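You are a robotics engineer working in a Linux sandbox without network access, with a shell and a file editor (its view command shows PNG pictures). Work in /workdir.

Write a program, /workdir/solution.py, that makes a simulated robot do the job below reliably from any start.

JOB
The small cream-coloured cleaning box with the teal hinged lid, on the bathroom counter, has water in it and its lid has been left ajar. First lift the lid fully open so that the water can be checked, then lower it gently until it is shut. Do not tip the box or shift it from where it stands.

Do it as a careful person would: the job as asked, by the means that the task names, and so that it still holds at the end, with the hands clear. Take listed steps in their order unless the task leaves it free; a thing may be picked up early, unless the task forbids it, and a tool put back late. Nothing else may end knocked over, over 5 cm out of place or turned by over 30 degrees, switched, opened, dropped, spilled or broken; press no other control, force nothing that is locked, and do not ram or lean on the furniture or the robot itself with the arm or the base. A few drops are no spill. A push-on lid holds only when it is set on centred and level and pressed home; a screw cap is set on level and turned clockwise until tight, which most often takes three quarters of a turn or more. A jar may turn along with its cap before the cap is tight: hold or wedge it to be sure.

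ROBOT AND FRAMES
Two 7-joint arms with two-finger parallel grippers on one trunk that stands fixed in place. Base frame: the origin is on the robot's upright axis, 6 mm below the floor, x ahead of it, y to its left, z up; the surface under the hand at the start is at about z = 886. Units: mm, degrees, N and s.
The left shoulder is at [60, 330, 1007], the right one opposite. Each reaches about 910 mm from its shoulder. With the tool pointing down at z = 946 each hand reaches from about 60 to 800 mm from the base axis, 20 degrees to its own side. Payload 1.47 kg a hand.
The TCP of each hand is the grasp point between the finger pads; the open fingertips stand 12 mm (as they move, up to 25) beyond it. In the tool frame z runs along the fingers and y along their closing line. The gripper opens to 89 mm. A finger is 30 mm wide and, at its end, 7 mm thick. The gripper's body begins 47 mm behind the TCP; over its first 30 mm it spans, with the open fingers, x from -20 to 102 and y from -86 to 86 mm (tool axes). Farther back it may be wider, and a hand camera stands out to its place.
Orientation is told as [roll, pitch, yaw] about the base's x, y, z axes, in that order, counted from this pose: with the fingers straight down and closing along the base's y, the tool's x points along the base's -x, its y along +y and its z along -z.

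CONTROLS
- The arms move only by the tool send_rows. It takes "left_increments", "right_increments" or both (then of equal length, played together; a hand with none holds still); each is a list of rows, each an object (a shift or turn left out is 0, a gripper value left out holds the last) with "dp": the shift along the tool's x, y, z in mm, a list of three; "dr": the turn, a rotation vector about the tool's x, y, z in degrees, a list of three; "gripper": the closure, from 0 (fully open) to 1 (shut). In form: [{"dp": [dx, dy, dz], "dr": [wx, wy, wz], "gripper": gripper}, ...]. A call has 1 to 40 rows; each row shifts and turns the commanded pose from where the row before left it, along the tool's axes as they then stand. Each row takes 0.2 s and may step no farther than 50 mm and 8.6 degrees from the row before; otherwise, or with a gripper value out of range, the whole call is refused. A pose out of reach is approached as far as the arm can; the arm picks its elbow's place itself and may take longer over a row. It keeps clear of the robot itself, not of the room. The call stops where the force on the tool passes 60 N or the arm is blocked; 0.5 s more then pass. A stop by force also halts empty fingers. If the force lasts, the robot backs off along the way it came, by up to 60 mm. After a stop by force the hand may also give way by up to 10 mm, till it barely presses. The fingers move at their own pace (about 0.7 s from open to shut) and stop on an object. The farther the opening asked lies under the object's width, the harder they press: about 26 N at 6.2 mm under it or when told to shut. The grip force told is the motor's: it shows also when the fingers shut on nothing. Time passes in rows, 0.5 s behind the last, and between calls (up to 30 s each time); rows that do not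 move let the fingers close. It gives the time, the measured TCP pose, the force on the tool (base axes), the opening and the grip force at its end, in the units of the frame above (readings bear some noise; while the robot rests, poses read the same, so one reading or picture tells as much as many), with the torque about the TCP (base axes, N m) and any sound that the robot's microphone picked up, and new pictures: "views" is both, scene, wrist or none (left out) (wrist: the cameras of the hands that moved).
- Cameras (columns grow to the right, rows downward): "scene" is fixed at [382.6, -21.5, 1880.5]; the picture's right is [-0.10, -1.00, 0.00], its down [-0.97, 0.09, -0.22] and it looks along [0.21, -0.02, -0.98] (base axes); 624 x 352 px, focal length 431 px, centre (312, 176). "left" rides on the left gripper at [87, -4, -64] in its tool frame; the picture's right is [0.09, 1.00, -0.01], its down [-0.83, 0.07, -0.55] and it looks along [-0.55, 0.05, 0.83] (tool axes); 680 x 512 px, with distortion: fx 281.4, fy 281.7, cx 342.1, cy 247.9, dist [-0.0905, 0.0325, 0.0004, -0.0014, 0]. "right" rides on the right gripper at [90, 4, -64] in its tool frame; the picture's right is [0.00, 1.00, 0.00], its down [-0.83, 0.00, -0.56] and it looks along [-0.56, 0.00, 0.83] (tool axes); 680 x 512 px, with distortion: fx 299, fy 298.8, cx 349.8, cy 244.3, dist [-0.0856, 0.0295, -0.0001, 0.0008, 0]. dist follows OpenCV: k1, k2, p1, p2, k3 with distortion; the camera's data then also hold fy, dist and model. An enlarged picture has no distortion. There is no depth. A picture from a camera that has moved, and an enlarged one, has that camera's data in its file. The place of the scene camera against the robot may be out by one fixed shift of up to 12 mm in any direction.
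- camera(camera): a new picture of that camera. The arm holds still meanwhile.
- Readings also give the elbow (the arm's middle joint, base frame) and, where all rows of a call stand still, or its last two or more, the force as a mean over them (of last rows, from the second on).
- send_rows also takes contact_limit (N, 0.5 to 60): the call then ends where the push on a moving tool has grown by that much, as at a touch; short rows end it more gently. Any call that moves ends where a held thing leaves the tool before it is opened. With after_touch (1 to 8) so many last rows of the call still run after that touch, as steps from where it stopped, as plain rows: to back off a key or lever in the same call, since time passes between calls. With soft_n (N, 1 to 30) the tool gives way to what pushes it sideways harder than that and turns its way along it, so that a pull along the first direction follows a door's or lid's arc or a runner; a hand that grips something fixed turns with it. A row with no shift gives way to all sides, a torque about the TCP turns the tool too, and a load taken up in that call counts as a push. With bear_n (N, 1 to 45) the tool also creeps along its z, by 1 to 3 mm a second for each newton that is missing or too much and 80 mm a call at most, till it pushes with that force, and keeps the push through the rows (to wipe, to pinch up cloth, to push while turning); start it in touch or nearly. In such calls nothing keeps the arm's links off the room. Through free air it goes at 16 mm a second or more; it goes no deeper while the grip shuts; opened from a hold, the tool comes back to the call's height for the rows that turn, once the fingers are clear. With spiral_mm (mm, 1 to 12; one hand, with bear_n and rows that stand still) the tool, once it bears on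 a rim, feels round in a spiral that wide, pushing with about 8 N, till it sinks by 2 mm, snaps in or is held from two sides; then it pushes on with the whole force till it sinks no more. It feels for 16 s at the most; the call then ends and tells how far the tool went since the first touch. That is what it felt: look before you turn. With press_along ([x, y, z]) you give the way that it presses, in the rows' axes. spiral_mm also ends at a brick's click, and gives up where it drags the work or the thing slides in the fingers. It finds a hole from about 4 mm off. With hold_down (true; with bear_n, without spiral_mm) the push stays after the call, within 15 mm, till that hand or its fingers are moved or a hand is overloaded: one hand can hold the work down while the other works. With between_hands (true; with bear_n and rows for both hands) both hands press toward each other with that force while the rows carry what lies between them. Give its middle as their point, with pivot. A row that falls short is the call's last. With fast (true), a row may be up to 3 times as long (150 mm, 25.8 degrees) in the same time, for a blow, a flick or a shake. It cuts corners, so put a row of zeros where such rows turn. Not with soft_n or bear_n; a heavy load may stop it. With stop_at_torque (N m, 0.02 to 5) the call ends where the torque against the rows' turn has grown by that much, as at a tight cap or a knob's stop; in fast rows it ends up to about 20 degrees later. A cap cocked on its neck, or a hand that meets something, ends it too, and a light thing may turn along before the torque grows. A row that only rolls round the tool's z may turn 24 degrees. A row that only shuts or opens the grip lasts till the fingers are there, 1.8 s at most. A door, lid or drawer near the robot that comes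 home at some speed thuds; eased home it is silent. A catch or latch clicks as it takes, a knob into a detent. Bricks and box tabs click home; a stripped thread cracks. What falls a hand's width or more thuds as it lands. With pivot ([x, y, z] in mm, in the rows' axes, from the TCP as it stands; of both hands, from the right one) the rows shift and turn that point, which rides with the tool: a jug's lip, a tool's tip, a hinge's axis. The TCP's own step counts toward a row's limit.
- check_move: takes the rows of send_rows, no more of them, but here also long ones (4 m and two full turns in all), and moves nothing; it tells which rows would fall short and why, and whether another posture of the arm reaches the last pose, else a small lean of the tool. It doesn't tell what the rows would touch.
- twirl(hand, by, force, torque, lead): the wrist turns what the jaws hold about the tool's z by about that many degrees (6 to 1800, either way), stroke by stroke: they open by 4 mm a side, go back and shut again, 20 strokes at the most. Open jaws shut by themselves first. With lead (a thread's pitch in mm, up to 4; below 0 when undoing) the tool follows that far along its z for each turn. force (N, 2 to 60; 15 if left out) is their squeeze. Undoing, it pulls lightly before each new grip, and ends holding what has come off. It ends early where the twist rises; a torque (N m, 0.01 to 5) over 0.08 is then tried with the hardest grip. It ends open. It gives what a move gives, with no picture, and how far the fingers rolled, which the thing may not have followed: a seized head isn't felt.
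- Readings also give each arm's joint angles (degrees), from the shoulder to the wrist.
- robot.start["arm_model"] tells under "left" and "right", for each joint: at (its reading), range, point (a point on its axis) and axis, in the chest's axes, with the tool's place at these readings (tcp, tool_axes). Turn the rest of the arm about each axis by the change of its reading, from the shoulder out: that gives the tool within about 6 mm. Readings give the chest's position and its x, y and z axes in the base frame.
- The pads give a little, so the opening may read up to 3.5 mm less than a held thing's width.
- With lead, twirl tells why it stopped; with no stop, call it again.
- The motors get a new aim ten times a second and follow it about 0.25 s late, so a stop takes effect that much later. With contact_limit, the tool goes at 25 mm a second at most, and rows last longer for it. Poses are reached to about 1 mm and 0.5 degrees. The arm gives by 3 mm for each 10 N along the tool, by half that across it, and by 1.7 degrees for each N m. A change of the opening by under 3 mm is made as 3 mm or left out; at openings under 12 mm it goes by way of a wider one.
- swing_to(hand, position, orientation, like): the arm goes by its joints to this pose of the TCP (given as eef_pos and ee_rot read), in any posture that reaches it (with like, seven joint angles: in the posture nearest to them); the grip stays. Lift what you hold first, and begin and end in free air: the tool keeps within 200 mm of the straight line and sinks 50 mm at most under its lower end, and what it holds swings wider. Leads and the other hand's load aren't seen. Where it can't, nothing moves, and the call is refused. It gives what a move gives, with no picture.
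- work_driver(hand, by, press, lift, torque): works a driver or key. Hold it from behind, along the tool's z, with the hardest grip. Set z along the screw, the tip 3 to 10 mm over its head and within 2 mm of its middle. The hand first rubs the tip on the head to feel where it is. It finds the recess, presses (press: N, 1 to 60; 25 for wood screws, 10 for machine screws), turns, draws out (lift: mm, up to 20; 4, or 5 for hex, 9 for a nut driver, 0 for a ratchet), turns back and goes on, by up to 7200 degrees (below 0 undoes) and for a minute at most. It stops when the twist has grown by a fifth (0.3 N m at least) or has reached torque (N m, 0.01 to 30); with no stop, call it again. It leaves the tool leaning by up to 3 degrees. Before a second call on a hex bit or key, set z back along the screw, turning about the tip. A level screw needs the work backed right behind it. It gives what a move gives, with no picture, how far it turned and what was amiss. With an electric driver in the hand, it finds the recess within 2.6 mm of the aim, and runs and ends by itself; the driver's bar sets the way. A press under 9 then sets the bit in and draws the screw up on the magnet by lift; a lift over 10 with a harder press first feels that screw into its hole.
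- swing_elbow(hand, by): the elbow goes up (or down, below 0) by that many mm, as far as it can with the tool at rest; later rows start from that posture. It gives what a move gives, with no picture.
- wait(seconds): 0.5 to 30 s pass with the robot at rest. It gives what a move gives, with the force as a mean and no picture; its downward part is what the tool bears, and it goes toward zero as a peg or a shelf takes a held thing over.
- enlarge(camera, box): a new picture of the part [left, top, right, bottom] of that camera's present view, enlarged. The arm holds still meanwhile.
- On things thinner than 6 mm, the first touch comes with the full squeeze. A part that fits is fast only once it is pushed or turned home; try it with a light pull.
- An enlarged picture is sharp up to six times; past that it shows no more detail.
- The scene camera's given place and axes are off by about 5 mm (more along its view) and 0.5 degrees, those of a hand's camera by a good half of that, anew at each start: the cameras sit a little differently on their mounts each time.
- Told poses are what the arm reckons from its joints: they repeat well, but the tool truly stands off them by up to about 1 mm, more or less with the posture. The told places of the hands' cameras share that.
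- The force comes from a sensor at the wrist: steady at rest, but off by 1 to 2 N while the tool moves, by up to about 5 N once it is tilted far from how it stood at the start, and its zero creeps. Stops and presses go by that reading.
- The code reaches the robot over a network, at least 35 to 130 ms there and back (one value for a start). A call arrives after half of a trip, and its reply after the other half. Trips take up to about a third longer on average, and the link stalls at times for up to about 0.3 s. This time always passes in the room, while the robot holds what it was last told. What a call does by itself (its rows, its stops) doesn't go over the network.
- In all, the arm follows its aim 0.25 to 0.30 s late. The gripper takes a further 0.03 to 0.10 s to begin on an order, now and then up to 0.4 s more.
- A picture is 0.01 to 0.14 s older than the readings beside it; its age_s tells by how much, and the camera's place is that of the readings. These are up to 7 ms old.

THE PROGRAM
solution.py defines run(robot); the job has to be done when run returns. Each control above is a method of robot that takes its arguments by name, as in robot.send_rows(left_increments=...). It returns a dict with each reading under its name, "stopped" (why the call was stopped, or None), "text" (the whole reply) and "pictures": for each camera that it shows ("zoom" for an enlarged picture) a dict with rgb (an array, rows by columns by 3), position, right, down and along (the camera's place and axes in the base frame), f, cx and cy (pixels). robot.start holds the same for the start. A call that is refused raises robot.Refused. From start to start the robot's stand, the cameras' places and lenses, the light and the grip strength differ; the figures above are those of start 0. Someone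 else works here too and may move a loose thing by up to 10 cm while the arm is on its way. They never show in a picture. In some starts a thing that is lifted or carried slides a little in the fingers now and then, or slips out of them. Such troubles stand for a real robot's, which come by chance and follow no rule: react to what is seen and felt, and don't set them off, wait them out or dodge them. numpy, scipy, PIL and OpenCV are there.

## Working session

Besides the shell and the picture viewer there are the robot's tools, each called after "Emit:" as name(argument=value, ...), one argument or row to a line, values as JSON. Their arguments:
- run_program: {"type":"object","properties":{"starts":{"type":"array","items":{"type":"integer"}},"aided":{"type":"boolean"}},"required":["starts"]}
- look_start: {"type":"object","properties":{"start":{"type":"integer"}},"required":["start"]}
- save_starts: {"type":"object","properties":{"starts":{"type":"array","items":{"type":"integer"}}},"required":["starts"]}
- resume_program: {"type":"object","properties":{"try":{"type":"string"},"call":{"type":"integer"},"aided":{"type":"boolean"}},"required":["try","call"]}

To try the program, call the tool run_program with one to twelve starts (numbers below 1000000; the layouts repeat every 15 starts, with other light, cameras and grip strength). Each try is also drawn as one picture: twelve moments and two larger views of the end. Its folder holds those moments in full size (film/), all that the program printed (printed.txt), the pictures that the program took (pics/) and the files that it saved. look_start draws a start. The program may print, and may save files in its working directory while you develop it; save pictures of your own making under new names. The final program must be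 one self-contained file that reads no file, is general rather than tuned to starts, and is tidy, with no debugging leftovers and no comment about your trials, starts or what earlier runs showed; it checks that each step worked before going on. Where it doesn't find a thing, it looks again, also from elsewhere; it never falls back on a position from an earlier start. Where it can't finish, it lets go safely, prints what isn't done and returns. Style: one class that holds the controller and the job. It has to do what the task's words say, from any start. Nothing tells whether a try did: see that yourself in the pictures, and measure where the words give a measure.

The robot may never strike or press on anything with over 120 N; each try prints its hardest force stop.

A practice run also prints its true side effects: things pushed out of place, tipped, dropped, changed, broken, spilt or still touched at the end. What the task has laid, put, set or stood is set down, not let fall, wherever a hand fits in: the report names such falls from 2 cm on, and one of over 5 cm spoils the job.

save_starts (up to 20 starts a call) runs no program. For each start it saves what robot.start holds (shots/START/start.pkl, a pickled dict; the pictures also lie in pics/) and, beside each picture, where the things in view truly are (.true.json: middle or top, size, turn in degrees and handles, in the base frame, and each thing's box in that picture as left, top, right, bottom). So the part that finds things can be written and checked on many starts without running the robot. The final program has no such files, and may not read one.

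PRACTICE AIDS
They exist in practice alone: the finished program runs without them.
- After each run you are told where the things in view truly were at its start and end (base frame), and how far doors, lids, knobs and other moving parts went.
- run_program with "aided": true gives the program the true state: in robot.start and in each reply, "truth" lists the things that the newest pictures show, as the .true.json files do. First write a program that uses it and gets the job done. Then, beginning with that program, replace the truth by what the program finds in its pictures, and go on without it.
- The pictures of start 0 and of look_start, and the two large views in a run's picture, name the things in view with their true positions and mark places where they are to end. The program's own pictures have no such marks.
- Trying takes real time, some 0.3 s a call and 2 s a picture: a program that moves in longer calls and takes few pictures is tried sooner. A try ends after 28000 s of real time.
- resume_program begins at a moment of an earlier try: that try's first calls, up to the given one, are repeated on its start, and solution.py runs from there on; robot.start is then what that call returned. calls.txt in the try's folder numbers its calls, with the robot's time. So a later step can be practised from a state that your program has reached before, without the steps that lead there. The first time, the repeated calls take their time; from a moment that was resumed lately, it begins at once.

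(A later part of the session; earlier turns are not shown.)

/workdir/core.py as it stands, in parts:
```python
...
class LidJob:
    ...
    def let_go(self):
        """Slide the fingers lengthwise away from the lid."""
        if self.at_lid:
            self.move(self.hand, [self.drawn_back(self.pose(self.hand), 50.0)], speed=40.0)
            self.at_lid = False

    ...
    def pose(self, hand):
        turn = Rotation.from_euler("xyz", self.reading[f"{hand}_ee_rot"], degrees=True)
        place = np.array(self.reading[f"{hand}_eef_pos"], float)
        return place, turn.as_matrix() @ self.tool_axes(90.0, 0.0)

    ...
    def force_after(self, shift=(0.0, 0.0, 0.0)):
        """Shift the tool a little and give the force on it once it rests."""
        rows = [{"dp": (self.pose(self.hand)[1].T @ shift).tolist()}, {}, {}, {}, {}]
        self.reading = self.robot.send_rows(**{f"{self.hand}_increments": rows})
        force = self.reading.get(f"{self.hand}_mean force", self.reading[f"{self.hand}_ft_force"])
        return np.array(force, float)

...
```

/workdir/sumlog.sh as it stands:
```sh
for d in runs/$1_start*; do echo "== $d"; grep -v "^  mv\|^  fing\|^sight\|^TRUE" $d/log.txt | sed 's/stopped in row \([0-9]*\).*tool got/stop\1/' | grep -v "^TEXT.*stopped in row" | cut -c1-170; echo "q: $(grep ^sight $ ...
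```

Emit:
run_program(
  starts=[105,106,107,108,109,110,111,112,113,114],
  aided=true,
)

```text
start 105: the program ran to its end; ended at 124 s after 68 calls; force stops 0; side effects: none; picture: runs/023_start105/film.png
truly, at the start (base frame, mm): ultrasonic cleaner lid middle [632.0, -42.0, 1021.0], turned to 25.0 degrees (shut 0.0, open 98.0); dental retainer middle [472.0, 100.0, 890.0], turned -13.0 degrees; toothbrush middle [487.0, 233.0, 894.0], turned -95.0 degrees; ultraviolet steriliser start button middle [567.0, 176.0, 918.0], slid to -0.0 (shut 0.0, open 3.0); spectacles middle [452.0, -42.0, 906.0], turned -79.0 degrees; toothbrush middle [522.0, 273.0, 894.0], turned -90.0 degrees; steriliser lid middle [636.0, 258.0, 935.0], turned to -0.0 degrees (shut 0.0, open 100.0); ultrasonic cleaner start button middle [539.0, -93.0, 933.0], slid to -0.0 (shut 0.0, open 3.0); ultraviolet steriliser plug middle [745.0, 123.0, 1041.0], turned -92.0 degrees; ultraviolet steriliser middle [617.0, 259.0, 908.0], turned -92.0 degrees; ultrasonic cleaner middle [602.0, -41.0, 938.0], turned -92.0 degrees
truly, at the end (base frame, mm): ultrasonic cleaner lid middle [627.0, -42.0, 995.0], turned to -0.0 degrees (shut 0.0, open 98.0); tablet middle [409.0, -310.0, 892.0], turned -151.0 degrees; tablet middle [429.0, -325.0, 892.0], turned 65.0 degrees; pill dish middle [425.0, -311.0, 891.0], turned -43.0 degrees; tablet middle [434.0, -301.0, 892.0], turned -43.0 degrees; rinsing cup middle [474.0, -462.0, 923.0], turned 57.0 degrees; facial steamer switch middle [548.0, -313.0, 930.0], slid to 0.0 (shut 0.0, open 12.0); toothbrush head middle [663.0, 467.0, 1093.0], turned -92.0 degrees; tooth mug middle [520.0, 463.0, 931.0], turned -2.0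 degrees; toothbrush middle [487.0, 233.0, 894.0], turned -95.0 degrees; silver bangle middle [469.0, -202.0, 890.0], turned -6.0 degrees; toothbrush middle [522.0, 273.0, 894.0], turned -90.0 degrees; electric toothbrush button middle [649.0, 468.0, 1013.0], slid to -0.0 (shut 0.0, open 3.0); facial steamer middle [602.0, -301.0, 971.0], turned -92.0 degrees; ultraviolet steriliser start button middle [567.0, 176.0, 918.0], slid to -0.0 (shut 0.0, open 3.0)
truly, parts that move: ultrasonic cleaner lid turns from 0 (shut) to 98 (open) degrees: 25 at the start, -0 to 98 on the way, -0 at the end; ultraviolet steriliser start button slides from 0 (shut) to 3 (open) mm: -0 at the start, -0 to -0 on the way, -0 at the end; steriliser lid turns from 0 (shut) to 100 (open) degrees: -0 at the start, -0 to -0 on the way, -0 at the end; ultrasonic cleaner start button slides from 0 (shut) to 3 (open) mm: -0 at the start, -0 to -0 on the way, -0 at the end; electric toothbrush button slides from 0 (shut) to 3 (open) mm: -0 at the start, -0 to -0 on the way, -0 at the end; facial steamer switch slides from 0 (shut) to 12 (open) mm: 0 at the start, 0 to 0 on the way, 0 at the end; face wash bottle flip lid turns from 0 (shut) to 150 (open) degrees: -0 at the start, -0 to -0 on the way, -0 at the end; hand lotion pump bottle pump slides from 0 (shut) to 12 (open) mm: -0 at the start, -0 to -0 on the way, -0 at the end
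Done: the lid was opened fully and is now shut.

start 106: the program ran to its end; ended at 121 s after 67 calls; force stops 0; side effects: none; picture: runs/023_start106/film.png
truly, at the start (base frame, mm): ultrasonic cleaner lid middle [659.0, 5.0, 1010.0], turned to 25.0 degrees (shut 0.0, open 98.0); dental retainer middle [474.0, 136.0, 879.0], turned -43.0 degrees; spectacles middle [487.0, -8.0, 895.0], turned -81.0 degrees; ultraviolet steriliser start button middle [593.0, 223.0, 906.0], slid to -0.0 (shut 0.0, open 3.0); toothbrush middle [475.0, 327.0, 882.0], turned -62.0 degrees; ultrasonic cleaner start button middle [565.0, -46.0, 921.0], slid to -0.0 (shut 0.0, open 3.0); toothbrush middle [548.0, 319.0, 882.0], turned -90.0 degrees; ultrasonic cleaner middle [629.0, 6.0, 926.0], turned -92.0 degrees; ultraviolet steriliser plug middle [771.0, 170.0, 1029.0], turned -92.0 degrees
truly, at the end (base frame, mm): ultrasonic cleaner lid middle [654.0, 5.0, 983.0], turned to -0.0 degrees (shut 0.0, open 98.0); rinsing cup middle [509.0, -394.0, 914.0], turned -3.0 degrees; toothbrush middle [475.0, 327.0, 882.0], turned -62.0 degrees; tablet middle [486.0, -297.0, 880.0], turned -67.0 degrees; tablet middle [480.0, -270.0, 880.0], turned 41.0 degrees; pill dish middle [489.0, -280.0, 880.0], turned 41.0 degrees; tablet middle [504.0, -278.0, 880.0], turned 149.0 degrees; facial steamer switch middle [575.0, -266.0, 918.0], slid to 0.0 (shut 0.0, open 12.0); silver bangle middle [465.0, -165.0, 878.0], turned -40.0 degrees; toothbrush middle [548.0, 319.0, 882.0], turned -90.0 degrees
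truly, parts that move: ultrasonic cleaner lid turns from 0 (shut) to 98 (open) degrees: 25 at the start, -0 to 98 on the way, -0 at the end; ultraviolet steriliser start button slides from 0 (shut) to 3 (open) mm: -0 at the start, -0 to -0 on the way, -0 at the end; ultrasonic cleaner start button slides from 0 (shut) to 3 (open) mm: -0 at the start, -0 to -0 on the way, -0 at the end; facial steamer switch slides from 0 (shut) to 12 (open) mm: 0 at the start, 0 to 0 on the way, 0 at the end; face wash bottle flip lid turns from 0 (shut) to 150 (open) degrees: -0 at the start, -0 to -0 on the way, -0 at the end; steriliser lid turns from 0 (shut) to 100 (open) degrees: -0 at the start, -0 to -0 on the way, -0 at the end; heat guard spray pump slides from 0 (shut) to 6 (open) mm: -0 at the start, -0 to -0 on the way, -0 at the end
Done: the lid was opened fully and is now shut.

start 107: the program ran to its end; ended at 117 s after 65 calls; force stops 0; side effects: none; picture: runs/023_start107/film.png
truly, at the start (base frame, mm): ultrasonic cleaner lid middle [638.0, 61.0, 1020.0], turned to 25.0 degrees (shut 0.0, open 98.0); silver bangle middle [481.0, -88.0, 888.0], turned 10.0 degrees; ultrasonic cleaner start button middle [548.0, 4.0, 931.0], slid to -0.0 (shut 0.0, open 3.0); tablet middle [449.0, -189.0, 890.0], turned 15.0 degrees; spectacles middle [457.0, 70.0, 905.0], turned -106.0 degrees; dental retainer middle [465.0, 201.0, 889.0], turned 10.0 degrees; pill dish middle [452.0, -201.0, 890.0], turned 15.0 degrees; tablet middle [444.0, -214.0, 890.0], turned -93.0 degrees; tablet middle [466.0, -206.0, 890.0], turned 123.0 degrees; facial steamer switch middle [570.0, -214.0, 929.0], slid to 0.0 (shut 0.0, open 12.0); rinsing cup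 middle [472.0, -304.0, 924.0], turned -31.0 degrees; ultraviolet steriliser start button middle [559.0, 274.0, 916.0], slid to -0.0 (shut 0.0, open 3.0); toothbrush middle [412.0, 363.0, 892.0], turned -105.0 degrees; ultrasonic cleaner plug middle [746.0, -77.0, 1039.0], turned -89.0 degrees; facial steamer middle [624.0, -199.0, 970.0], turned -89.0 degrees; toothbrush middle [488.0, 371.0, 892.0], turned -100.0 degrees
truly, at the end (base frame, mm): ultrasonic cleaner lid middle [633.0, 61.0, 993.0], turned to -0.0 degrees (shut 0.0, open 98.0); rinsing cup middle [472.0, -304.0, 924.0], turned -31.0 degrees; toothbrush middle [412.0, 363.0, 892.0], turned -105.0 degrees; tablet middle [444.0, -214.0, 890.0], turned -93.0 degrees; toothbrush middle [488.0, 371.0, 892.0], turned -100.0 degrees; pill dish middle [452.0, -201.0, 890.0], turned 15.0 degrees; tablet middle [449.0, -189.0, 890.0], turned 15.0 degrees; tablet middle [466.0, -206.0, 890.0], turned 123.0 degrees; dental retainer middle [465.0, 201.0, 889.0], turned 10.0 degrees; ultraviolet steriliser start button middle [559.0, 274.0, 916.0], slid to -0.0 (shut 0.0, open 3.0); facial steamer switch middle [570.0, -214.0, 929.0], slid to 0.0 (shut 0.0, open 12.0); toothbrush head middle [637.0, 571.0, 1092.0], turned -89.0 degrees; tooth mug middle [494.0, 558.0, 929.0], turned 1.0 degrees; steriliser lid middle [622.0, 361.0, 934.0], turned to -0.0 degrees (shut 0.0, open 100.0)
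truly, parts that move: ultrasonic cleaner lid turns from 0 (shut) to 98 (open) degrees: 25 at the start, -0 to 98 on the way, -0 at the end; ultrasonic cleaner start button slides from 0 (shut) to 3 (open) mm: -0 at the start, -0 to -0 on the way, -0 at the end; facial steamer switch slides from 0 (shut) to 12 (open) mm: 0 at the start, 0 to 0 on the way, 0 at the end; ultraviolet steriliser start button slides from 0 (shut) to 3 (open) mm: -0 at the start, -0 to -0 on the way, -0 at the end; steriliser lid turns from 0 (shut) to 100 (open) degrees: -0 at the start, -0 to -0 on the way, -0 at the end; face wash bottle flip lid turns from 0 (shut) to 150 (open) degrees: -0 at the start, -0 to -0 on the way, -0 at the end; hand lotion pump bottle pump slides from 0 (shut) to 12 (open) mm: -0 at the start, -0 to -0 on the way, -0 at the end; heat guard spray pump slides from 0 (shut) to 6 (open) mm: -0 at the start, -0 to -0 on the way, -0 at the end
Done: the lid was opened fully and is now shut.

start 108: the program ran to its end; ended at 129 s after 72 calls; force stops 0; side effects: none; picture: runs/023_start108/film.png
truly, at the start (base frame, mm): ultrasonic cleaner lid middle [707.0, -10.0, 1024.0], turned to 25.0 degrees (shut 0.0, open 98.0); hand cream tube middle [533.0, 162.0, 971.0], turned 179.0 degrees; spectacles middle [518.0, -30.0, 909.0], turned -54.0 degrees; tablet middle [549.0, -288.0, 894.0], turned -139.0 degrees; dental retainer middle [536.0, 79.0, 893.0], turned -34.0 degrees; silver bangle middle [577.0, -168.0, 892.0], turned 1.0 degrees; tablet middle [570.0, -275.0, 894.0], turned -31.0 degrees; pill dish middle [564.0, -286.0, 894.0], turned -31.0 degrees
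truly, at the end (base frame, mm): ultrasonic cleaner lid middle [702.0, -11.0, 997.0], turned to -0.0 degrees (shut 0.0, open 98.0); hand cream tube middle [533.0, 162.0, 971.0], turned 179.0 degrees; toothbrush middle [523.0, 312.0, 896.0], turned -105.0 degrees; tablet middle [549.0, -288.0, 894.0], turned -139.0 degrees; tooth mug middle [565.0, 487.0, 938.0], turned 1.0 degrees; rinsing cup middle [594.0, -390.0, 924.0], turned 4.0 degrees; pill dish middle [564.0, -286.0, 894.0], turned -31.0 degrees; tablet middle [570.0, -298.0, 894.0], turned 77.0 degrees; tablet middle [570.0, -275.0, 894.0], turned -31.0 degrees; toothbrush middle [578.0, 297.0, 896.0], turned -87.0 degrees
truly, parts that move: ultrasonic cleaner lid turns from 0 (shut) to 98 (open) degrees: 25 at the start, -0 to 98 on the way, -0 at the end; ultrasonic cleaner start button slides from 0 (shut) to 3 (open) mm: -0 at the start, -0 to -0 on the way, -0 at the end; face wash bottle flip lid turns from 0 (shut) to 150 (open) degrees: -0 at the start, -0 to -0 on the way, -0 at the end; facial steamer switch slides from 0 (shut) to 12 (open) mm: 0 at the start, 0 to 0 on the way, 0 at the end; ultraviolet steriliser start button slides from 0 (shut) to 3 (open) mm: -0 at the start, -0 to -0 on the way, -0 at the end; heat guard spray pump slides from 0 (shut) to 6 (open) mm: -0 at the start, -0 to -0 on the way, -0 at the end
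Done: the lid was opened fully and is now shut.

start 109: the program ran to its end; ended at 122 s after 68 calls; force stops 0; side effects: none; picture: runs/023_start109/film.png
truly, at the start (base frame, mm): ultrasonic cleaner lid middle [657.0, 44.0, 1007.0], turned to 25.0 degrees (shut 0.0, open 98.0); tablet middle [446.0, -232.0, 878.0], turned -111.0 degrees; tablet middle [460.0, -209.0, 878.0], turned -3.0 degrees; pill dish middle [459.0, -222.0, 877.0], turned -3.0 degrees
truly, at the end (base frame, mm): ultrasonic cleaner lid middle [653.0, 44.0, 980.0], turned to -0.0 degrees (shut 0.0, open 98.0); rinsing cup middle [486.0, -359.0, 908.0], turned -47.0 degrees; toothbrush middle [473.0, 349.0, 879.0], turned -77.0 degrees; tablet middle [446.0, -232.0, 878.0], turned -111.0 degrees; pill dish middle [459.0, -222.0, 877.0], turned -3.0 degrees; tablet middle [471.0, -231.0, 878.0], turned 105.0 degrees; tablet middle [460.0, -209.0, 878.0], turned -3.0 degrees; facial steamer switch middle [576.0, -228.0, 916.0], slid to 0.0 (shut 0.0, open 12.0); dental retainer middle [487.0, 186.0, 876.0], turned -26.0 degrees; toothbrush middle [543.0, 358.0, 879.0], turned -90.0 degrees
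truly, parts that move: ultrasonic cleaner lid turns from 0 (shut) to 98 (open) degrees: 25 at the start, -0 to 98 on the way, -0 at the end; facial steamer switch slides from 0 (shut) to 12 (open) mm: 0 at the start, 0 to 0 on the way, 0 at the end; ultrasonic cleaner start button slides from 0 (shut) to 3 (open) mm: -0 at the start, -0 to -0 on the way, -0 at the end; face wash bottle flip lid turns from 0 (shut) to 150 (open) degrees: -0 at the start, -0 to -0 on the way, -0 at the end; ultraviolet steriliser start button slides from 0 (shut) to 3 (open) mm: -0 at the start, -0 to -0 on the way, -0 at the end; steriliser lid turns from 0 (shut) to 100 (open) degrees: -0 at the start, -0 to -0 on the way, -0 at the end; heat guard spray pump slides from 0 (shut) to 6 (open) mm: -0 at the start, -0 to -0 on the way, -0 at the end
Done: the lid was opened fully and is now shut.

start 110: the program ran to its end; ended at 122 s after 67 calls; force stops 0; side effects: none; picture: runs/023_start110/film.png
truly, at the start (base frame, mm): ultrasonic cleaner lid middle [646.0, -60.0, 1022.0], turned to 25.0 degrees (shut 0.0, open 98.0); dental retainer middle [463.0, 66.0, 891.0], turned -13.0 degrees; spectacles middle [483.0, -58.0, 907.0], turned -84.0 degrees; ultrasonic cleaner start button middle [550.0, -108.0, 933.0], slid to -0.0 (shut 0.0, open 3.0); toothbrush middle [498.0, 232.0, 894.0], turned -98.0 degrees; silver bangle middle [489.0, -198.0, 890.0], turned 0.0 degrees; ultraviolet steriliser start button middle [589.0, 160.0, 918.0], slid to -0.0 (shut 0.0, open 3.0)
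truly, at the end (base frame, mm): ultrasonic cleaner lid middle [641.0, -60.0, 995.0], turned to -0.0 degrees (shut 0.0, open 98.0); tablet middle [439.0, -346.0, 893.0], turned -131.0 degrees; pill dish middle [455.0, -341.0, 892.0], turned -23.0 degrees; tablet middle [460.0, -329.0, 893.0], turned -23.0 degrees; tablet middle [463.0, -354.0, 893.0], turned 85.0 degrees; facial steamer switch middle [551.0, -328.0, 931.0], slid to 0.0 (shut 0.0, open 12.0); rinsing cup middle [491.0, -464.0, 922.0], turned -42.0 degrees; tooth mug middle [552.0, 449.0, 937.0], turned -4.0 degrees; toothbrush middle [498.0, 232.0, 894.0], turned -98.0 degrees; silver bangle middle [489.0, -198.0, 890.0], turned 0.0 degrees; toothbrush middle [547.0, 258.0, 894.0], turned -92.0 degrees; facial steamer middle [606.0, -318.0, 972.0], turned -94.0 degrees
truly, parts that move: ultrasonic cleaner lid turns from 0 (shut) to 98 (open) degrees: 25 at the start, -0 to 98 on the way, -0 at the end; ultrasonic cleaner start button slides from 0 (shut) to 3 (open) mm: -0 at the start, -0 to -0 on the way, -0 at the end; ultraviolet steriliser start button slides from 0 (shut) to 3 (open) mm: -0 at the start, -0 to -0 on the way, -0 at the end; facial steamer switch slides from 0 (shut) to 12 (open) mm: 0 at the start, 0 to 0 on the way, 0 at the end; heat guard spray pump slides from 0 (shut) to 6 (open) mm: -0 at the start, -0 to -0 on the way, -0 at the end; face wash bottle flip lid turns from 0 (shut) to 150 (open) degrees: -0 at the start, -0 to -0 on the way, -0 at the end; steriliser lid turns from 0 (shut) to 100 (open) degrees: -0 at the start, -0 to -0 on the way, -0 at the end; make-up wipe pack lid turns from 0 (shut) to 140 (open) degrees: -0 at the start, -0 to -0 on the way, -0 at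 the end
Done: the lid was opened fully and is now shut.

start 111: the program ran to its end; ended at 121 s after 66 calls; force stops 0; side effects: none; picture: runs/023_start111/film.png
truly, at the start (base frame, mm): ultrasonic cleaner lid middle [703.0, 89.0, 1021.0], turned to 25.0 degrees (shut 0.0, open 98.0); spectacles middle [506.0, 35.0, 906.0], turned -65.0 degrees; dental retainer middle [499.0, 174.0, 890.0], turned 29.0 degrees; toothbrush middle [473.0, 381.0, 894.0], turned -67.0 degrees; silver bangle middle [568.0, -92.0, 890.0], turned 2.0 degrees; ultraviolet steriliser start button middle [609.0, 296.0, 918.0], slid to -0.0 (shut 0.0, open 3.0); ultrasonic cleaner start button middle [617.0, 26.0, 933.0], slid to -0.0 (shut 0.0, open 3.0); tablet middle [565.0, -173.0, 891.0], turned 25.0 degrees; tablet middle [564.0, -197.0, 891.0], turned -83.0 degrees; pill dish middle [570.0, -183.0, 891.0], turned 25.0 degrees; toothbrush middle [552.0, 386.0, 894.0], turned -83.0 degrees
truly, at the end (base frame, mm): ultrasonic cleaner lid middle [698.0, 88.0, 995.0], turned to -0.0 degrees (shut 0.0, open 98.0); rinsing cup middle [532.0, -305.0, 926.0], turned 21.0 degrees; toothbrush middle [473.0, 381.0, 894.0], turned -67.0 degrees; toothbrush middle [552.0, 386.0, 894.0], turned -83.0 degrees; dental retainer middle [499.0, 174.0, 890.0], turned 29.0 degrees
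truly, parts that move: ultrasonic cleaner lid turns from 0 (shut) to 98 (open) degrees: 25 at the start, -0 to 98 on the way, -0 at the end; ultraviolet steriliser start button slides from 0 (shut) to 3 (open) mm: -0 at the start, -0 to -0 on the way, -0 at the end; ultrasonic cleaner start button slides from 0 (shut) to 3 (open) mm: -0 at the start, -0 to -0 on the way, -0 at the end; steriliser lid turns from 0 (shut) to 100 (open) degrees: -0 at the start, -0 to -0 on the way, -0 at the end; face wash bottle flip lid turns from 0 (shut) to 150 (open) degrees: -0 at the start, -0 to -0 on the way, -0 at the end; facial steamer switch slides from 0 (shut) to 12 (open) mm: 0 at the start, 0 to 0 on the way, 0 at the end; heat guard spray pump slides from 0 (shut) to 6 (open) mm: -0 at the start, -0 to -0 on the way, -0 at the end
Done: the lid was opened fully and is now shut.

start 112: the program ran to its end; ended at 116 s after 65 calls; force stops 0; side effects: none; picture: runs/023_start112/film.png
truly, at the start (base frame, mm): ultrasonic cleaner lid middle [698.0, 135.0, 1008.0], turned to 25.0 degrees (shut 0.0, open 98.0); spectacles middle [485.0, 104.0, 894.0], turned -114.0 degrees; tablet middle [549.0, -159.0, 879.0], turned -123.0 degrees; face mist spray pump middle [499.0, 330.0, 1048.0], slid to -0.0 (shut 0.0, open 6.0); tablet middle [568.0, -139.0, 879.0], turned -15.0 degrees; pill dish middle [564.0, -153.0, 879.0], turned -15.0 degrees; silver bangle middle [581.0, -34.0, 877.0], turned 6.0 degrees; tablet middle [574.0, -164.0, 879.0], turned 93.0 degrees; ultrasonic cleaner start button middle [613.0, 70.0, 920.0], slid to -0.0 (shut 0.0, open 3.0); facial steamer switch middle [653.0, -146.0, 917.0], slid to 0.0 (shut 0.0,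 open 12.0); rinsing cup middle [578.0, -274.0, 911.0], turned 18.0 degrees
truly, at the end (base frame, mm): ultrasonic cleaner lid middle [693.0, 134.0, 982.0], turned to -0.0 degrees (shut 0.0, open 98.0); face mist spray pump middle [499.0, 330.0, 1048.0], slid to -0.0 (shut 0.0, open 6.0); face mist spray middle [499.0, 330.0, 948.0], turned 47.0 degrees; toothbrush middle [449.0, 389.0, 880.0], turned -94.0 degrees; dental retainer middle [494.0, 228.0, 877.0], turned 6.0 degrees; rinsing cup middle [578.0, -274.0, 911.0], turned 18.0 degrees
truly, parts that move: ultrasonic cleaner lid turns from 0 (shut) to 98 (open) degrees: 25 at the start, -0 to 98 on the way, -0 at the end; face mist spray pump slides from 0 (shut) to 6 (open) mm: -0 at the start, -0 to -0 on the way, -0 at the end; ultrasonic cleaner start button slides from 0 (shut) to 3 (open) mm: -0 at the start, -0 to -0 on the way, -0 at the end; facial steamer switch slides from 0 (shut) to 12 (open) mm: 0 at the start, 0 to 0 on the way, 0 at the end; ultraviolet steriliser start button slides from 0 (shut) to 3 (open) mm: -0 at the start, -0 to -0 on the way, -0 at the end; steriliser lid turns from 0 (shut) to 100 (open) degrees: -0 at the start, -0 to -0 on the way, -0 at the end; face wash bottle flip lid turns from 0 (shut) to 150 (open) degrees: -0 at the start, -0 to -0 on the way, -0 at the end; make-up wipe pack lid turns from 0 (shut) to 140 (open) degrees: -0 at the start, -0 to -0 on the way, -0 at the end
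Done: the lid was opened fully and is now shut.

start 113: the program ran to its end; ended at 131 s after 69 calls; force stops 0; side effects: none; picture: runs/023_start113/film.png
truly, at the start (base frame, mm): ultrasonic cleaner lid middle [666.0, 71.0, 1009.0], turned to 25.0 degrees (shut 0.0, open 98.0); toothbrush middle [444.0, 331.0, 882.0], turned -71.0 degrees; dental retainer middle [513.0, 190.0, 878.0], turned 7.0 degrees; spectacles middle [506.0, 34.0, 894.0], turned -95.0 degrees; ultraviolet steriliser start button middle [567.0, 277.0, 906.0], slid to -0.0 (shut 0.0, open 3.0); tablet middle [481.0, -218.0, 879.0], turned 53.0 degrees; ultrasonic cleaner start button middle [581.0, 6.0, 921.0], slid to -0.0 (shut 0.0, open 3.0); pill dish middle [491.0, -226.0, 879.0], turned 53.0 degrees; toothbrush middle [508.0, 365.0, 882.0], turned -81.0 degrees; tablet middle [504.0, -221.0, 879.0], turned 161.0 degrees; tablet middle [492.0, -240.0, 879.0], turned -55.0 degrees
truly, at the end (base frame, mm): ultrasonic cleaner lid middle [661.0, 71.0, 983.0], turned to -0.0 degrees (shut 0.0, open 98.0); toothbrush middle [444.0, 331.0, 882.0], turned -71.0 degrees; tablet middle [492.0, -240.0, 879.0], turned -55.0 degrees; toothbrush middle [508.0, 365.0, 882.0], turned -81.0 degrees; tablet middle [481.0, -218.0, 879.0], turned 53.0 degrees; pill dish middle [491.0, -226.0, 879.0], turned 53.0 degrees; ultraviolet steriliser start button middle [567.0, 277.0, 906.0], slid to -0.0 (shut 0.0, open 3.0); tablet middle [504.0, -221.0, 879.0], turned 161.0 degrees; rinsing cup middle [573.0, -281.0, 911.0], turned 45.0 degrees; tooth mug middle [476.0, 553.0, 919.0], turned 7.0 degrees
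truly, parts that move: ultrasonic cleaner lid turns from 0 (shut) to 98 (open) degrees: 25 at the start, -0 to 98 on the way, -0 at the end; ultraviolet steriliser start button slides from 0 (shut) to 3 (open) mm: -0 at the start, -0 to -0 on the way, -0 at the end; ultrasonic cleaner start button slides from 0 (shut) to 3 (open) mm: -0 at the start, -0 to -0 on the way, -0 at the end; steriliser lid turns from 0 (shut) to 100 (open) degrees: -0 at the start, -0 to -0 on the way, -0 at the end; face wash bottle flip lid turns from 0 (shut) to 150 (open) degrees: -0 at the start, -0 to -0 on the way, -0 at the end; heat guard spray pump slides from 0 (shut) to 6 (open) mm: -0 at the start, -0 to -0 on the way, -0 at the end; facial steamer switch slides from 0 (shut) to 12 (open) mm: 0 at the start, 0 to 0 on the way, 0 at the end; hand lotion pump bottle pump slides from 0 (shut) to 12 (open) mm: -0 at the start, -0 to -0 on the way, -0 at the end
Done: the lid was opened fully and is now shut.

start 114: the program ran to its end; ended at 121 s after 66 calls; force stops 0; side effects: none; picture: runs/023_start114/film.png
truly, at the start (base frame, mm): ultrasonic cleaner lid middle [632.0, 44.0, 1013.0], turned to 25.0 degrees (shut 0.0, open 98.0); ultrasonic cleaner start button middle [541.0, -12.0, 924.0], slid to -0.0 (shut 0.0, open 3.0); spectacles middle [464.0, 18.0, 898.0], turned -74.0 degrees; silver bangle middle [466.0, -120.0, 881.0], turned -43.0 degrees; facial steamer switch middle [563.0, -231.0, 922.0], slid to 0.0 (shut 0.0, open 12.0); tablet middle [507.0, -263.0, 883.0], turned 17.0 degrees; ultrasonic cleaner plug middle [739.0, -94.0, 1032.0], turned -89.0 degrees; pill dish middle [511.0, -276.0, 883.0], turned 17.0 degrees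; tablet middle [502.0, -289.0, 883.0], turned -91.0 degrees; ultrasonic cleaner middle [602.0, 44.0, 930.0], turned -89.0 degrees; facial steamer middle [616.0, -216.0, 963.0], turned -89.0 degrees; tablet middle [525.0, -280.0, 883.0], turned 125.0 degrees; face wash bottle middle [789.0, 46.0, 1178.0], turned -119.0 degrees; styling gel tube middle [810.0, -142.0, 1175.0], turned -127.0 degrees; rinsing cup middle [503.0, -378.0, 915.0], turned -6.0 degrees; ultrasonic cleaner cord middle [705.0, -90.0, 920.0]
truly, at the end (base frame, mm): ultrasonic cleaner lid middle [627.0, 44.0, 986.0], turned to -0.0 degrees (shut 0.0, open 98.0); toothbrush middle [426.0, 300.0, 886.0], turned -120.0 degrees; rinsing cup middle [503.0, -378.0, 915.0], turned -6.0 degrees; tablet middle [502.0, -289.0, 883.0], turned -91.0 degrees; toothbrush middle [504.0, 353.0, 886.0], turned -87.0 degrees; toothbrush head middle [633.0, 554.0, 1085.0], turned -89.0 degrees; tablet middle [507.0, -263.0, 883.0], turned 17.0 degrees; pill dish middle [511.0, -276.0, 883.0], turned 17.0 degrees; facial steamer switch middle [563.0, -231.0, 922.0], slid to 0.0 (shut 0.0, open 12.0); ultraviolet steriliser start button middle [554.0, 258.0, 909.0], slid to -0.0 (shut 0.0, open 3.0); tablet middle [525.0, -280.0, 883.0], turned 125.0 degrees; tooth mug middle [491.0, 542.0, 928.0], turned 1.0 degrees; dental retainer middle [472.0, 181.0, 882.0], turned -8.0 degrees; steriliser lid middle [618.0, 344.0, 927.0], turned to -0.0 degrees (shut 0.0, open 100.0)
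truly, parts that move: ultrasonic cleaner lid turns from 0 (shut) to 98 (open) degrees: 25 at the start, -0 to 98 on the way, -0 at the end; ultrasonic cleaner start button slides from 0 (shut) to 3 (open) mm: -0 at the start, -0 to -0 on the way, -0 at the end; facial steamer switch slides from 0 (shut) to 12 (open) mm: 0 at the start, 0 to 0 on the way, 0 at the end; ultraviolet steriliser start button slides from 0 (shut) to 3 (open) mm: -0 at the start, -0 to -0 on the way, -0 at the end; hand lotion pump bottle pump slides from 0 (shut) to 12 (open) mm: -0 at the start, -0 to -0 on the way, -0 at the end; face wash bottle flip lid turns from 0 (shut) to 150 (open) degrees: -0 at the start, -0 to -0 on the way, -0 at the end; heat guard spray pump slides from 0 (shut) to 6 (open) mm: -0 at the start, -0 to -0 on the way, -0 at the end; steriliser lid turns from 0 (shut) to 100 (open) degrees: -0 at the start, -0 to -0 on the way, -0 at the end
Done: the lid was opened fully and is now shut.
```

```bash
cd /workdir && cp final.py solution.py && ls runs | tail -3 && bash sumlog.sh 023 | grep -v "^INPLACE\|^q:\|^SURVEY" | cut -c1-190; echo; echo "sounds:"; grep -i "heard\|thud" runs/023_start*/log.txt; echo "earlier example of a sound line:"; grep -ih "heard\|thud" runs/01[03]_start*/log.txt | head -2; grep -h "^TRUE" runs/023_start*/log.txt | cut -c1-200
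```

```text
023_start112
023_start113
023_start114
== runs/023_start105
FEEL True 0.04 [0.2 0.5 0.4 0.5 0.3 0.4 0.2 0.2 0.1 0.2 0.1 0.3 0.2 0.3 0.2 0.3 0.2 0.3 0.2 0.3 0.1 2.5] went 10.0
SEAT stopped in row 25  [-1.   0.1  8.2] [46.4, 3.0, -11.6, 113.0, -25.4, 42.3, -127.5]
TEXT 111.0 22 [ 559.3  -40.  1025. ] [-0.1, -1.0, 0.9] heard: thud
   angle -0.0
END [  0.   0.   0.   0. -25.]
== runs/023_start106
FEEL True 0.06 [-0.   0.4  0.3  0.4  0.2  0.6  0.4  0.5  0.3  0.2  0.1  0.3  0.2  0.4  0.3  0.4  0.3  0.2  0.1  0.4  2. ] went 9.9
SEAT stopped in row 26  [ 1.1 -0.8  8.8] [37.1, 10.5, -1.9, 105.9, -23.9, 40.4, -132.4]
TEXT 108.0 21 [ 588.     7.4 1014.8] [0.2, 0.6, 1.3] heard: thud
   angle -0.0
END [  0.   0.   0.   0. -25.]
== runs/023_start107
FEEL True 0.34 [ 0.6  0.5  0.2  0.6  0.2 -0.1 -0.1  0.8  0.9  0.5  0.7  0.1  0.8  0.3  0.2  0.8  0.6  0.4  1.3  2.9] went 9.1
SEAT stopped in row 30  [0.9 0.6 6.6] [59.2, 2.0, -27.5, 115.0, -23.4, 39.6, -132.1]
END [  0.   0.   0.   0. -25.]
== runs/023_start108
FEEL True 0.04 [ 0.1  0.1  0.   0.2  0.1  0.  -0.  -0.  -0.1  0.  -0.   0.  -0.   0.  -0.1 -0.  -0.1  0.  -0.1  0.1 -0.   3.1] went 10.3
SEAT stopped in row 23  [-0.7  0.4  8.4] [69.6, 21.9, -43.3, 95.6, -0.2, 41.6, -148.7]
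TEXT 114.8 22 [ 635.5  -12.4 1029.7] [0.3, -0.3, 0.2] heard: thud
   angle -0.0
END [  0.   0.   0.   0. -25.]
== runs/023_start109
FEEL True 0.21 [0.3 0.5 0.3 0.3 0.1 0.6 0.4 0.6 0.5 0.3 0.6 0.4 0.5 0.4 0.6 0.4 0.6 0.3 0.4 0.2 0.7 0.6 3.1] went 10.1
SEAT stopped in row 26  [-1.2 -0.3  8.2] [39.8, 6.4, -7.9, 111.8, -23.0, 37.8, -133.9]
END [  0.   0.   0.   0. -25.]
== runs/023_start110
FEEL True 0.18 [0.4 0.7 0.4 0.4 0.5 0.6 0.5 0.3 0.3 0.6 0.5 0.3 0.2 0.3 0.3 0.5 0.5 0.3 0.1 0.4 0.2 1.9] went 11.1
SEAT stopped in row 24  [-1.5 -0.6  8. ] [42.0, 3.8, -9.2, 111.9, -25.7, 42.8, -126.7]
END [  0.   0.   0.   0. -25.]
== runs/023_start111
FEEL True 0.61 [0.4 0.2 0.9 0.3 0.1 0.5 0.1 0.1 0.4 0.2 0.6 0.5 0.3 0.8 0.6 0.3 0.2 0.3 0.  0.6 2.7] went 9.8
SEAT stopped in row 26  [-1.  -0.2  7.7] [46.5, 11.1, -20.4, 104.3, -18.0, 40.9, -136.2]
END [  0.   0.   0.   0. -25.]
== runs/023_start112
FEEL True 0.07 [ 0.   0.2  0.1  0.1  0.   0.1 -0.   0.1 -0.   0.1  0.   0.1  0.   0.1 -0.   0.1  0.1  0.1  0.1  2.8] went 8.9
SEAT stopped in row 27  [-0.5  0.   7.1] [38.0, 6.9, -15.6, 111.5, -20.5, 36.9, -137.4]
END [  0.   0.   0.   0. -25.]
== runs/023_start113
FEEL True 0.13 [ 0.1  0.4  0.2  0.4  0.2 -0.  -0.1  0.4  0.2  0.3  0.2  0.3  0.1  0.2  0.1  0.1 -0.1 -0.1  0.   0.   0.2  0.1  1.2  1.4] went 11.1
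SEAT stopped in row 25  [-0.6  0.   8.3] [57.4, 7.8, -27.4, 110.2, -21.9, 40.6, -128.3]
END [  0.   0.   0.   0. -25.]
== runs/023_start114
FEEL True 0.05 [ 0.3  0.1  0.1 -0.1 -0.2  0.2  0.2  0.4  0.2  0.2  0.1  0.3  0.2  0.3  0.1  0.4  0.2  0.3  0.2  1.2  1.4] went 9.7
SEAT stopped in row 23  [-0.5  0.5  8.3] [42.1, 3.1, -7.7, 114.1, -26.1, 41.0, -127.6]
END [  0.   0.   0.   0. -25.]

sounds:
runs/023_start105/log.txt:TEXT 111.0 22 [ 559.3  -40.  1025. ] [-0.1, -1.0, 0.9] heard: thud
runs/023_start106/log.txt:TEXT 108.0 21 [ 588.     7.4 1014.8] [0.2, 0.6, 1.3] heard: thud
runs/023_start108/log.txt:TEXT 114.8 22 [ 635.5  -12.4 1029.7] [0.3, -0.3, 0.2] heard: thud
earlier example of a sound line:
TEXT heard: thud
TEXT heard: thud
TRUE [(98.0, [690.0, -44.0, 997.0], None, None), (None, None, 0, [886.0, 991.0])]
TRUE [(98.0, [717.0, 3.0, 985.0], None, None), (None, None, 0, [874.0, 979.0])]
TRUE [(98.0, [696.0, 62.0, 995.0], None, None), (None, None, 0, [884.0, 989.0])]
TRUE [(98.0, [765.0, -9.0, 999.0], None, None), (None, None, 0, [888.0, 993.0])]
TRUE [(98.0, [715.0, 42.0, 982.0], None, None), (None, None, 0, [871.0, 976.0])]
TRUE [(98.0, [703.0, -65.0, 997.0], None, None), (None, None, 0, [886.0, 991.0])]
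TRUE [(98.0, [760.0, 94.0, 997.0], None, None), (None, None, 0, [886.0, 991.0])]
TRUE [(98.0, [755.0, 140.0, 984.0], None, None), (None, None, 0, [873.0, 978.0])]
TRUE [(98.0, [723.0, 78.0, 985.0], None, None), (None, None, 0, [874.0, 979.0])]
TRUE [(98.0, [690.0, 45.0, 988.0], None, None), (None, None, 0, [877.0, 982.0])]
```

```bash
cd /workdir && for s in 105 108 112; do echo "== $s"; grep -v "^sight\|^  fing" runs/023_start$s/log.txt | tail -16 | head -11 | cut -c1-200; done; tail -16 runs/023_start105/calls.txt; tail -16 runs/023_start108/calls.txt | head -9;  tail -16 runs/023_start106/calls.txt | head -9; echo; grep -l thud runs/*/log.txt runs/*/printed.txt 2>/dev/null; ls *.py
```

```text
== 105
SURVEY [-0.2 -0.8 -1.3  0.2 -0.5] scale 1.0 slope 45.0 right 78.3
  mv 84.5 [ 0.6 -1.1 -0.8] [42.0, 17.1, -15.3, 77.6, -23.2, 48.5, -139.0] [168.8, -250.0, 1271.9] [-0.6, -1.3, 0.1]
INPLACE True [-1.6 -0.1  0.2] [52. 85.  0.  0.]
  mv 90.2 [-0.3 -0.2  0.3] [38.9, 22.8, -14.8, 77.5, -21.9, 42.0, -139.5] [192.9, -240.0, 1257.2] [-0.6, -1.3, 0.0]
  mv 102.4 [-0.5  0.8  0.2] [46.8, 2.3, -11.7, 109.6, -24.3, 45.9, -129.2] [111.1, -290.9, 1298.0] [-0.4, -0.9, 0.2]
  mv 105.5 [ 0.8 -0.2 -0.7] [46.5, 2.7, -11.7, 112.2, -25.4, 43.1, -127.8] [111.9, -289.9, 1297.1] [-0.4, -0.8, 0.4]
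SEAT stopped in row 25  [-1.   0.1  8.2] [46.4, 3.0, -11.6, 113.0, -25.4, 42.3, -127.5]
TEXT 111.0 22 [ 559.3  -40.  1025. ] [-0.1, -1.0, 0.9] heard: thud
   angle -0.0
TEXT 111.0 22 [ 559.3  -40.  1025. ] [-0.1, -1.0, 0.9] stopped in row 25 (right hand): the force on the tool changed by as much as was asked; the
  mv 113.2 [ 1.  -0.1 -0.2] [47.3, -2.1, -9.9, 111.8, -25.1, 49.3, -127.7] [93.9, -306.1, 1302.0] [-0.2, -0.9, -0.1]
== 108
SURVEY [ 0.7 -2.2  1.1 -0.5 -0.4] scale 1.0 slope 39.0 right 81.6
  mv 87.9 [ 0.5  0.3 -0.6] [51.1, 37.0, -38.4, 58.1, 0.8, 44.0, -152.3] [217.0, -188.1, 1216.0] [0.5, -0.3, -0.2]
INPLACE True [-1.6  1.5  0.8] [50. 90.  0.  0.]
  mv 93.7 [0.3 0.3 0.4] [44.4, 45.2, -34.6, 51.1, 3.3, 41.6, -153.4] [251.0, -185.1, 1183.0] [0.3, -0.2, 0.0]
  mv 106.7 [-0.4 -0.1 -0.5] [67.7, 21.2, -41.9, 91.5, -0.9, 45.8, -149.1] [146.1, -211.9, 1266.0] [0.0, -0.1, 0.1]
  mv 109.5 [-0.   0.3 -0.2] [67.9, 21.2, -41.5, 94.2, -1.5, 43.1, -148.2] [146.3, -210.9, 1266.1] [0.0, -0.1, -0.1]
SEAT stopped in row 23  [-0.7  0.4  8.4] [69.6, 21.9, -43.3, 95.6, -0.2, 41.6, -148.7]
TEXT 114.8 22 [ 635.5  -12.4 1029.7] [0.3, -0.3, 0.2] heard: thud
   angle -0.0
TEXT 114.8 22 [ 635.5  -12.4 1029.7] [0.3, -0.3, 0.2] stopped in row 23 (right hand): the force on the tool changed by as much as was asked; the
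  mv 117.0 [ 0.4 -0.2 -0.7] [73.6, 15.6, -44.6, 95.6, -5.9, 47.2, -145.1] [128.1, -229.9, 1279.0] [0.3, -0.2, -0.1]
== 112
  mv 67.8 [-0.5  1.4 -0.4] [36.0, -5.8, -15.0, 92.8, -11.5, 72.8, -152.2] [84.9, 328.9, 1304.0] [0.1, -0.1, -0.2]
  mv 71.5 [ 0.5  0.3 -0. ] [40.8, 10.4, -8.6, 73.1, -12.5, 79.4, -141.0] [144.1, 267.9, 1286.1] [0.1, -0.2, 0.1]
SURVEY [ 0.8  1.7  1.4  0.1 -1.2] scale 1.0 slope 45.0 left 72.3
  mv 78.3 [ 0.8 -0.3 -0.3] [32.0, 22.7, -17.2, 72.4, -14.7, 45.3, -149.0] [202.9, 258.9, 1258.2] [0.1, -0.2, 0.0]
INPLACE True [-1.6 -0.2 -0.4] [50. 91.  0.  0.]
  mv 83.8 [-0.1 -0.6  0.2] [28.8, 29.0, -16.2, 71.4, -13.5, 39.1, -149.6] [230.0, 253.2, 1239.0] [0.2, -0.3, 0.0]
  mv 95.8 [ 0.2 -0.5 -0.1] [38.3, 6.2, -15.7, 107.6, -18.9, 41.1, -139.5] [132.8, 291.0, 1292.7] [0.3, 0.0, 0.1]
  mv 98.7 [ 0.2  0.3 -0.7] [38.0, 6.7, -15.6, 109.8, -19.3, 39.0, -138.8] [135.0, 289.1, 1291.9] [0.3, -0.2, 0.1]
SEAT stopped in row 27  [-0.5  0.   7.1] [38.0, 6.9, -15.6, 111.5, -20.5, 36.9, -137.4]
TEXT 104.7 20 [ 626.5  128.6 1013.7] [0.2, -0.3, 1.0] stopped in row 27 (left hand): the force on the tool changed by as much as was asked; the 
  mv 106.6 [-0.2 -0.2 -0.3] [39.1, 0.8, -14.3, 111.3, -21.6, 43.5, -136.7] [111.1, 304.8, 1298.9] [0.1, 0.0, 0.0]
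53 85.5 s camera
54 87.0 s send_rows
55 90.2 s send_rows
56 99.0 s send_rows
57 102.4 s send_rows
58 105.5 s send_rows
59 111.0 s send_rows
60 111.1 s camera
61 113.2 s send_rows
62 115.3 s send_rows
63 116.7 s send_rows
64 116.8 s camera
65 118.9 s send_rows
66 119.7 s send_rows
67 119.8 s camera
68 123.7 s send_rows
57 88.9 s camera
58 90.5 s send_rows
59 93.7 s send_rows
60 102.4 s send_rows
61 106.7 s send_rows
62 109.5 s send_rows
63 114.8 s send_rows
64 114.9 s camera
65 117.0 s send_rows
52 82.0 s camera
53 83.6 s send_rows
54 87.0 s send_rows
55 95.6 s send_rows
56 99.3 s send_rows
57 102.3 s send_rows
58 108.0 s send_rows
59 108.1 s camera
60 110.1 s send_rows

runs/010_start0/log.txt
runs/010_start6/log.txt
runs/010_start7/log.txt
runs/013_start0/log.txt
runs/023_start105/log.txt
runs/023_start106/log.txt
runs/023_start108/log.txt
calib.py
calib2.py
core.py
core_v1.py
dev.py
e1.py
e2.py
e3.py
e4.py
e5.py
e6.py
ev9.py
final.py
fing.py
fing2.py
lay.py
lib.py
mont.py
ov.py
ov2.py
solution.py
tip.py
tr.py
tri.py
tri2.py
tv.py
two.py
x1.py
x2.py
x3.py
```

```bash
cd /workdir && for f in $(grep -l thud runs/0[01]*/log.txt); do echo "== $f"; grep -B3 -A2 thud $f | cut -c1-200; done | head -70; for r in 010 013; do d=$(ls -d runs/${r}_* | head -1); echo $d; sed -n '/def lower_lid/,/def approach/p' $d/solution.py | head -24; done
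```

```text
== runs/010_start0/log.txt
  mv 81.5 [ 0.2 -0.3 -0.6] [54.0, 27.3, -36.2, 76.4, -7.2, 40.6, -146.6] [186.0, -209.0, 1248.1] [-0.5, -1.2, 1.1]
  mv 93.8 [-0.4 -0.1  0.1] [72.4, 0.8, -37.8, 117.4, -49.3, 33.4, -107.5] [104.0, -296.0, 1299.0] [-0.6, -0.7, 1.0]
  mv 97.5 [-0.2 -0.1  1.1] [72.0, 1.8, -37.7, 118.8, -50.5, 31.9, -105.4] [106.1, -292.1, 1299.2] [-0.8, -0.7, 1.1]
TEXT heard: thud
FEEL True 2.5 [ 0.  -0.  -0.1 -0.1 -0.1 -0.1 -0.1 -0.1 -0.   0.9  2.5  3.9] went 6.7
TRUE [(-0.0, [690.0, -44.0, 997.0], None, None), (None, None, 0, [886.0, 991.0])]
== runs/010_start6/log.txt
  mv 106.3 [-0.1  0.   0.2] [47.6, 42.4, -47.4, 58.8, 16.0, 45.8, -160.4] [239.9, 190.9, 1199.0] [-0.4, -0.1, -0.4]
  mv 117.8 [-0.9  0.4  0.4] [93.5, 21.3, -72.9, 112.2, -8.3, 22.7, -139.2] [102.9, 206.0, 1273.9] [-0.5, -0.2, 0.0]
  mv 121.6 [ 0.7 -0.2  0.8] [92.9, 22.9, -72.2, 114.2, -6.5, 19.6, -139.3] [103.0, 199.0, 1271.1] [-0.2, 0.2, -0.1]
TEXT heard: thud
FEEL True 2.5 [-0.1  0.   0.   0.   0.1  0.1  0.2 -0.   0.6  1.8  2.9] went 6.6
TRUE [(-0.0, [760.0, 94.0, 997.0], None, None), (None, None, 0, [886.0, 991.0])]
== runs/010_start7/log.txt
  mv 83.1 [-0.1  0.7  0.7] [42.5, 33.6, -36.9, 70.7, 3.5, 38.7, -157.6] [227.1, 220.1, 1228.1] [0.5, -1.4, 0.4]
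  mv 95.0 [ 0.9 -0.1 -0.4] [74.3, 7.4, -54.4, 117.3, -38.4, 21.9, -120.4] [119.8, 276.1, 1294.1] [0.4, -1.0, 0.1]
  mv 98.7 [-0.6  0.6  0.2] [74.5, 8.4, -54.8, 119.0, -40.8, 20.1, -117.0] [121.0, 271.0, 1291.8] [0.5, -1.4, 0.2]
TEXT heard: thud
FEEL True 2.5 [-0.1 -0.1 -0.  -0.1 -0.   0.4  0.4  2.5  4.1] went 4.8
TRUE [(-0.0, [755.0, 140.0, 984.0], None, None), (None, None, 0, [873.0, 978.0])]
== runs/013_start0/log.txt
  mv 70.6 [ 0.8 -0.3 -0.9] [53.9, 27.4, -36.0, 76.1, -7.3, 41.0, -147.1] [187.0, -209.2, 1248.0] [-0.6, -1.0, 0.9]
  mv 82.7 [ 0.1  0.2 -0.2] [73.0, 0.9, -38.3, 117.4, -50.0, 33.5, -106.7] [104.9, -296.0, 1299.1] [-0.5, -0.9, 0.5]
  mv 86.3 [-0.   0.2  0.2] [72.5, 1.8, -38.2, 118.8, -50.7, 31.8, -105.1] [106.0, -291.8, 1299.1] [-0.8, -1.0, 1.1]
TEXT 101.2 8 [ 575.   -39.1 1026.4] [-0.7, -0.9, 0.9] heard: thud
   angle 0.2
FEEL True 2.5 [-0.1 -0.1 -0.  -0.   0.  -0.  -0.1 -0.1  0.8  1.3  2.5] went 6.6
runs/010_start0
    def lower_lid(self):
        """Reach over the tab and bring the lid down slowly. True if its seat was felt."""
        first = self.box[4] + 5.5
        place, axes = self.lowering_pose(first)
        over = place + 20.0 * self.lid_normal(first - 90.0), axes
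        nearly = min(first, 12.0)
        return (self.approach(over) and self.glide([over, (place, axes)])
                and self.glide(self.arc(self.lowering_pose, first, nearly))
                and self.glide(self.arc(self.lowering_pose, nearly, 3.0), speed=6.0)
                and self.feel(-self.lid_normal(0.0), self.force_after(), 2.5, step=0.7))

    def approach(self, pose):
runs/013_start0
    def lower_lid(self):
        """Reach over the tab and bring the lid down slowly. True if its seat was felt."""
        first = self.box[4] + 5.5
        place, axes = self.lowering_pose(first)
        over = place + 20.0 * self.lid_normal(first - 90.0), axes
        nearly = min(first, 12.0)
        return (self.approach(over) and self.glide([over, (place, axes)])
                and self.glide(self.arc(self.lowering_pose, first, nearly))
                and self.glide(self.arc(self.lowering_pose, nearly, 3.0), speed=6.0)
                and self.feel(-self.lid_normal(0.0), self.force_after(), 2.5, step=0.7))

    def approach(self, pose):
```

```bash
cd /workdir && cat > x4.py <<'E'


def run(robot):
    j = LidJob(robot); j.hand = h = "right"
    out = open('log.txt', 'w')
    def angle():
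        for l in robot.camera(camera=h).get('truth') or []:
            if l['name'] == 'ultrasonic cleaner lid': return l['now']
    free = j.force_after()
    print(angle(), j.pose(h)[0], file=out)
    j.reading = robot.wait(seconds=5)
    print('after 5 s', angle(), file=out)
    for i in range(30):
        d = j.pose(h)[1].T @ [0, 0, -0.15]
        j.reading = robot.send_rows(**{h + "_increments": [{"dp": d.tolist()}] * 4 + [{}, {}, {}]})
        f = np.array(j.reading.get(h + "_mean force", j.reading[h + "_ft_force"])) - free
        print(i, angle(), j.pose(h)[0], np.round(f, 1), 'THUD' if 'thud' in j.reading['text'] else '', file=out)
        if f[2] > 2: break
    print([k for k in j.reading], file=out)
    j.at_lid = True; j.let_go()
    out.close()
E
cat core.py x4.py > solution.py
```

```text
(no output)
```

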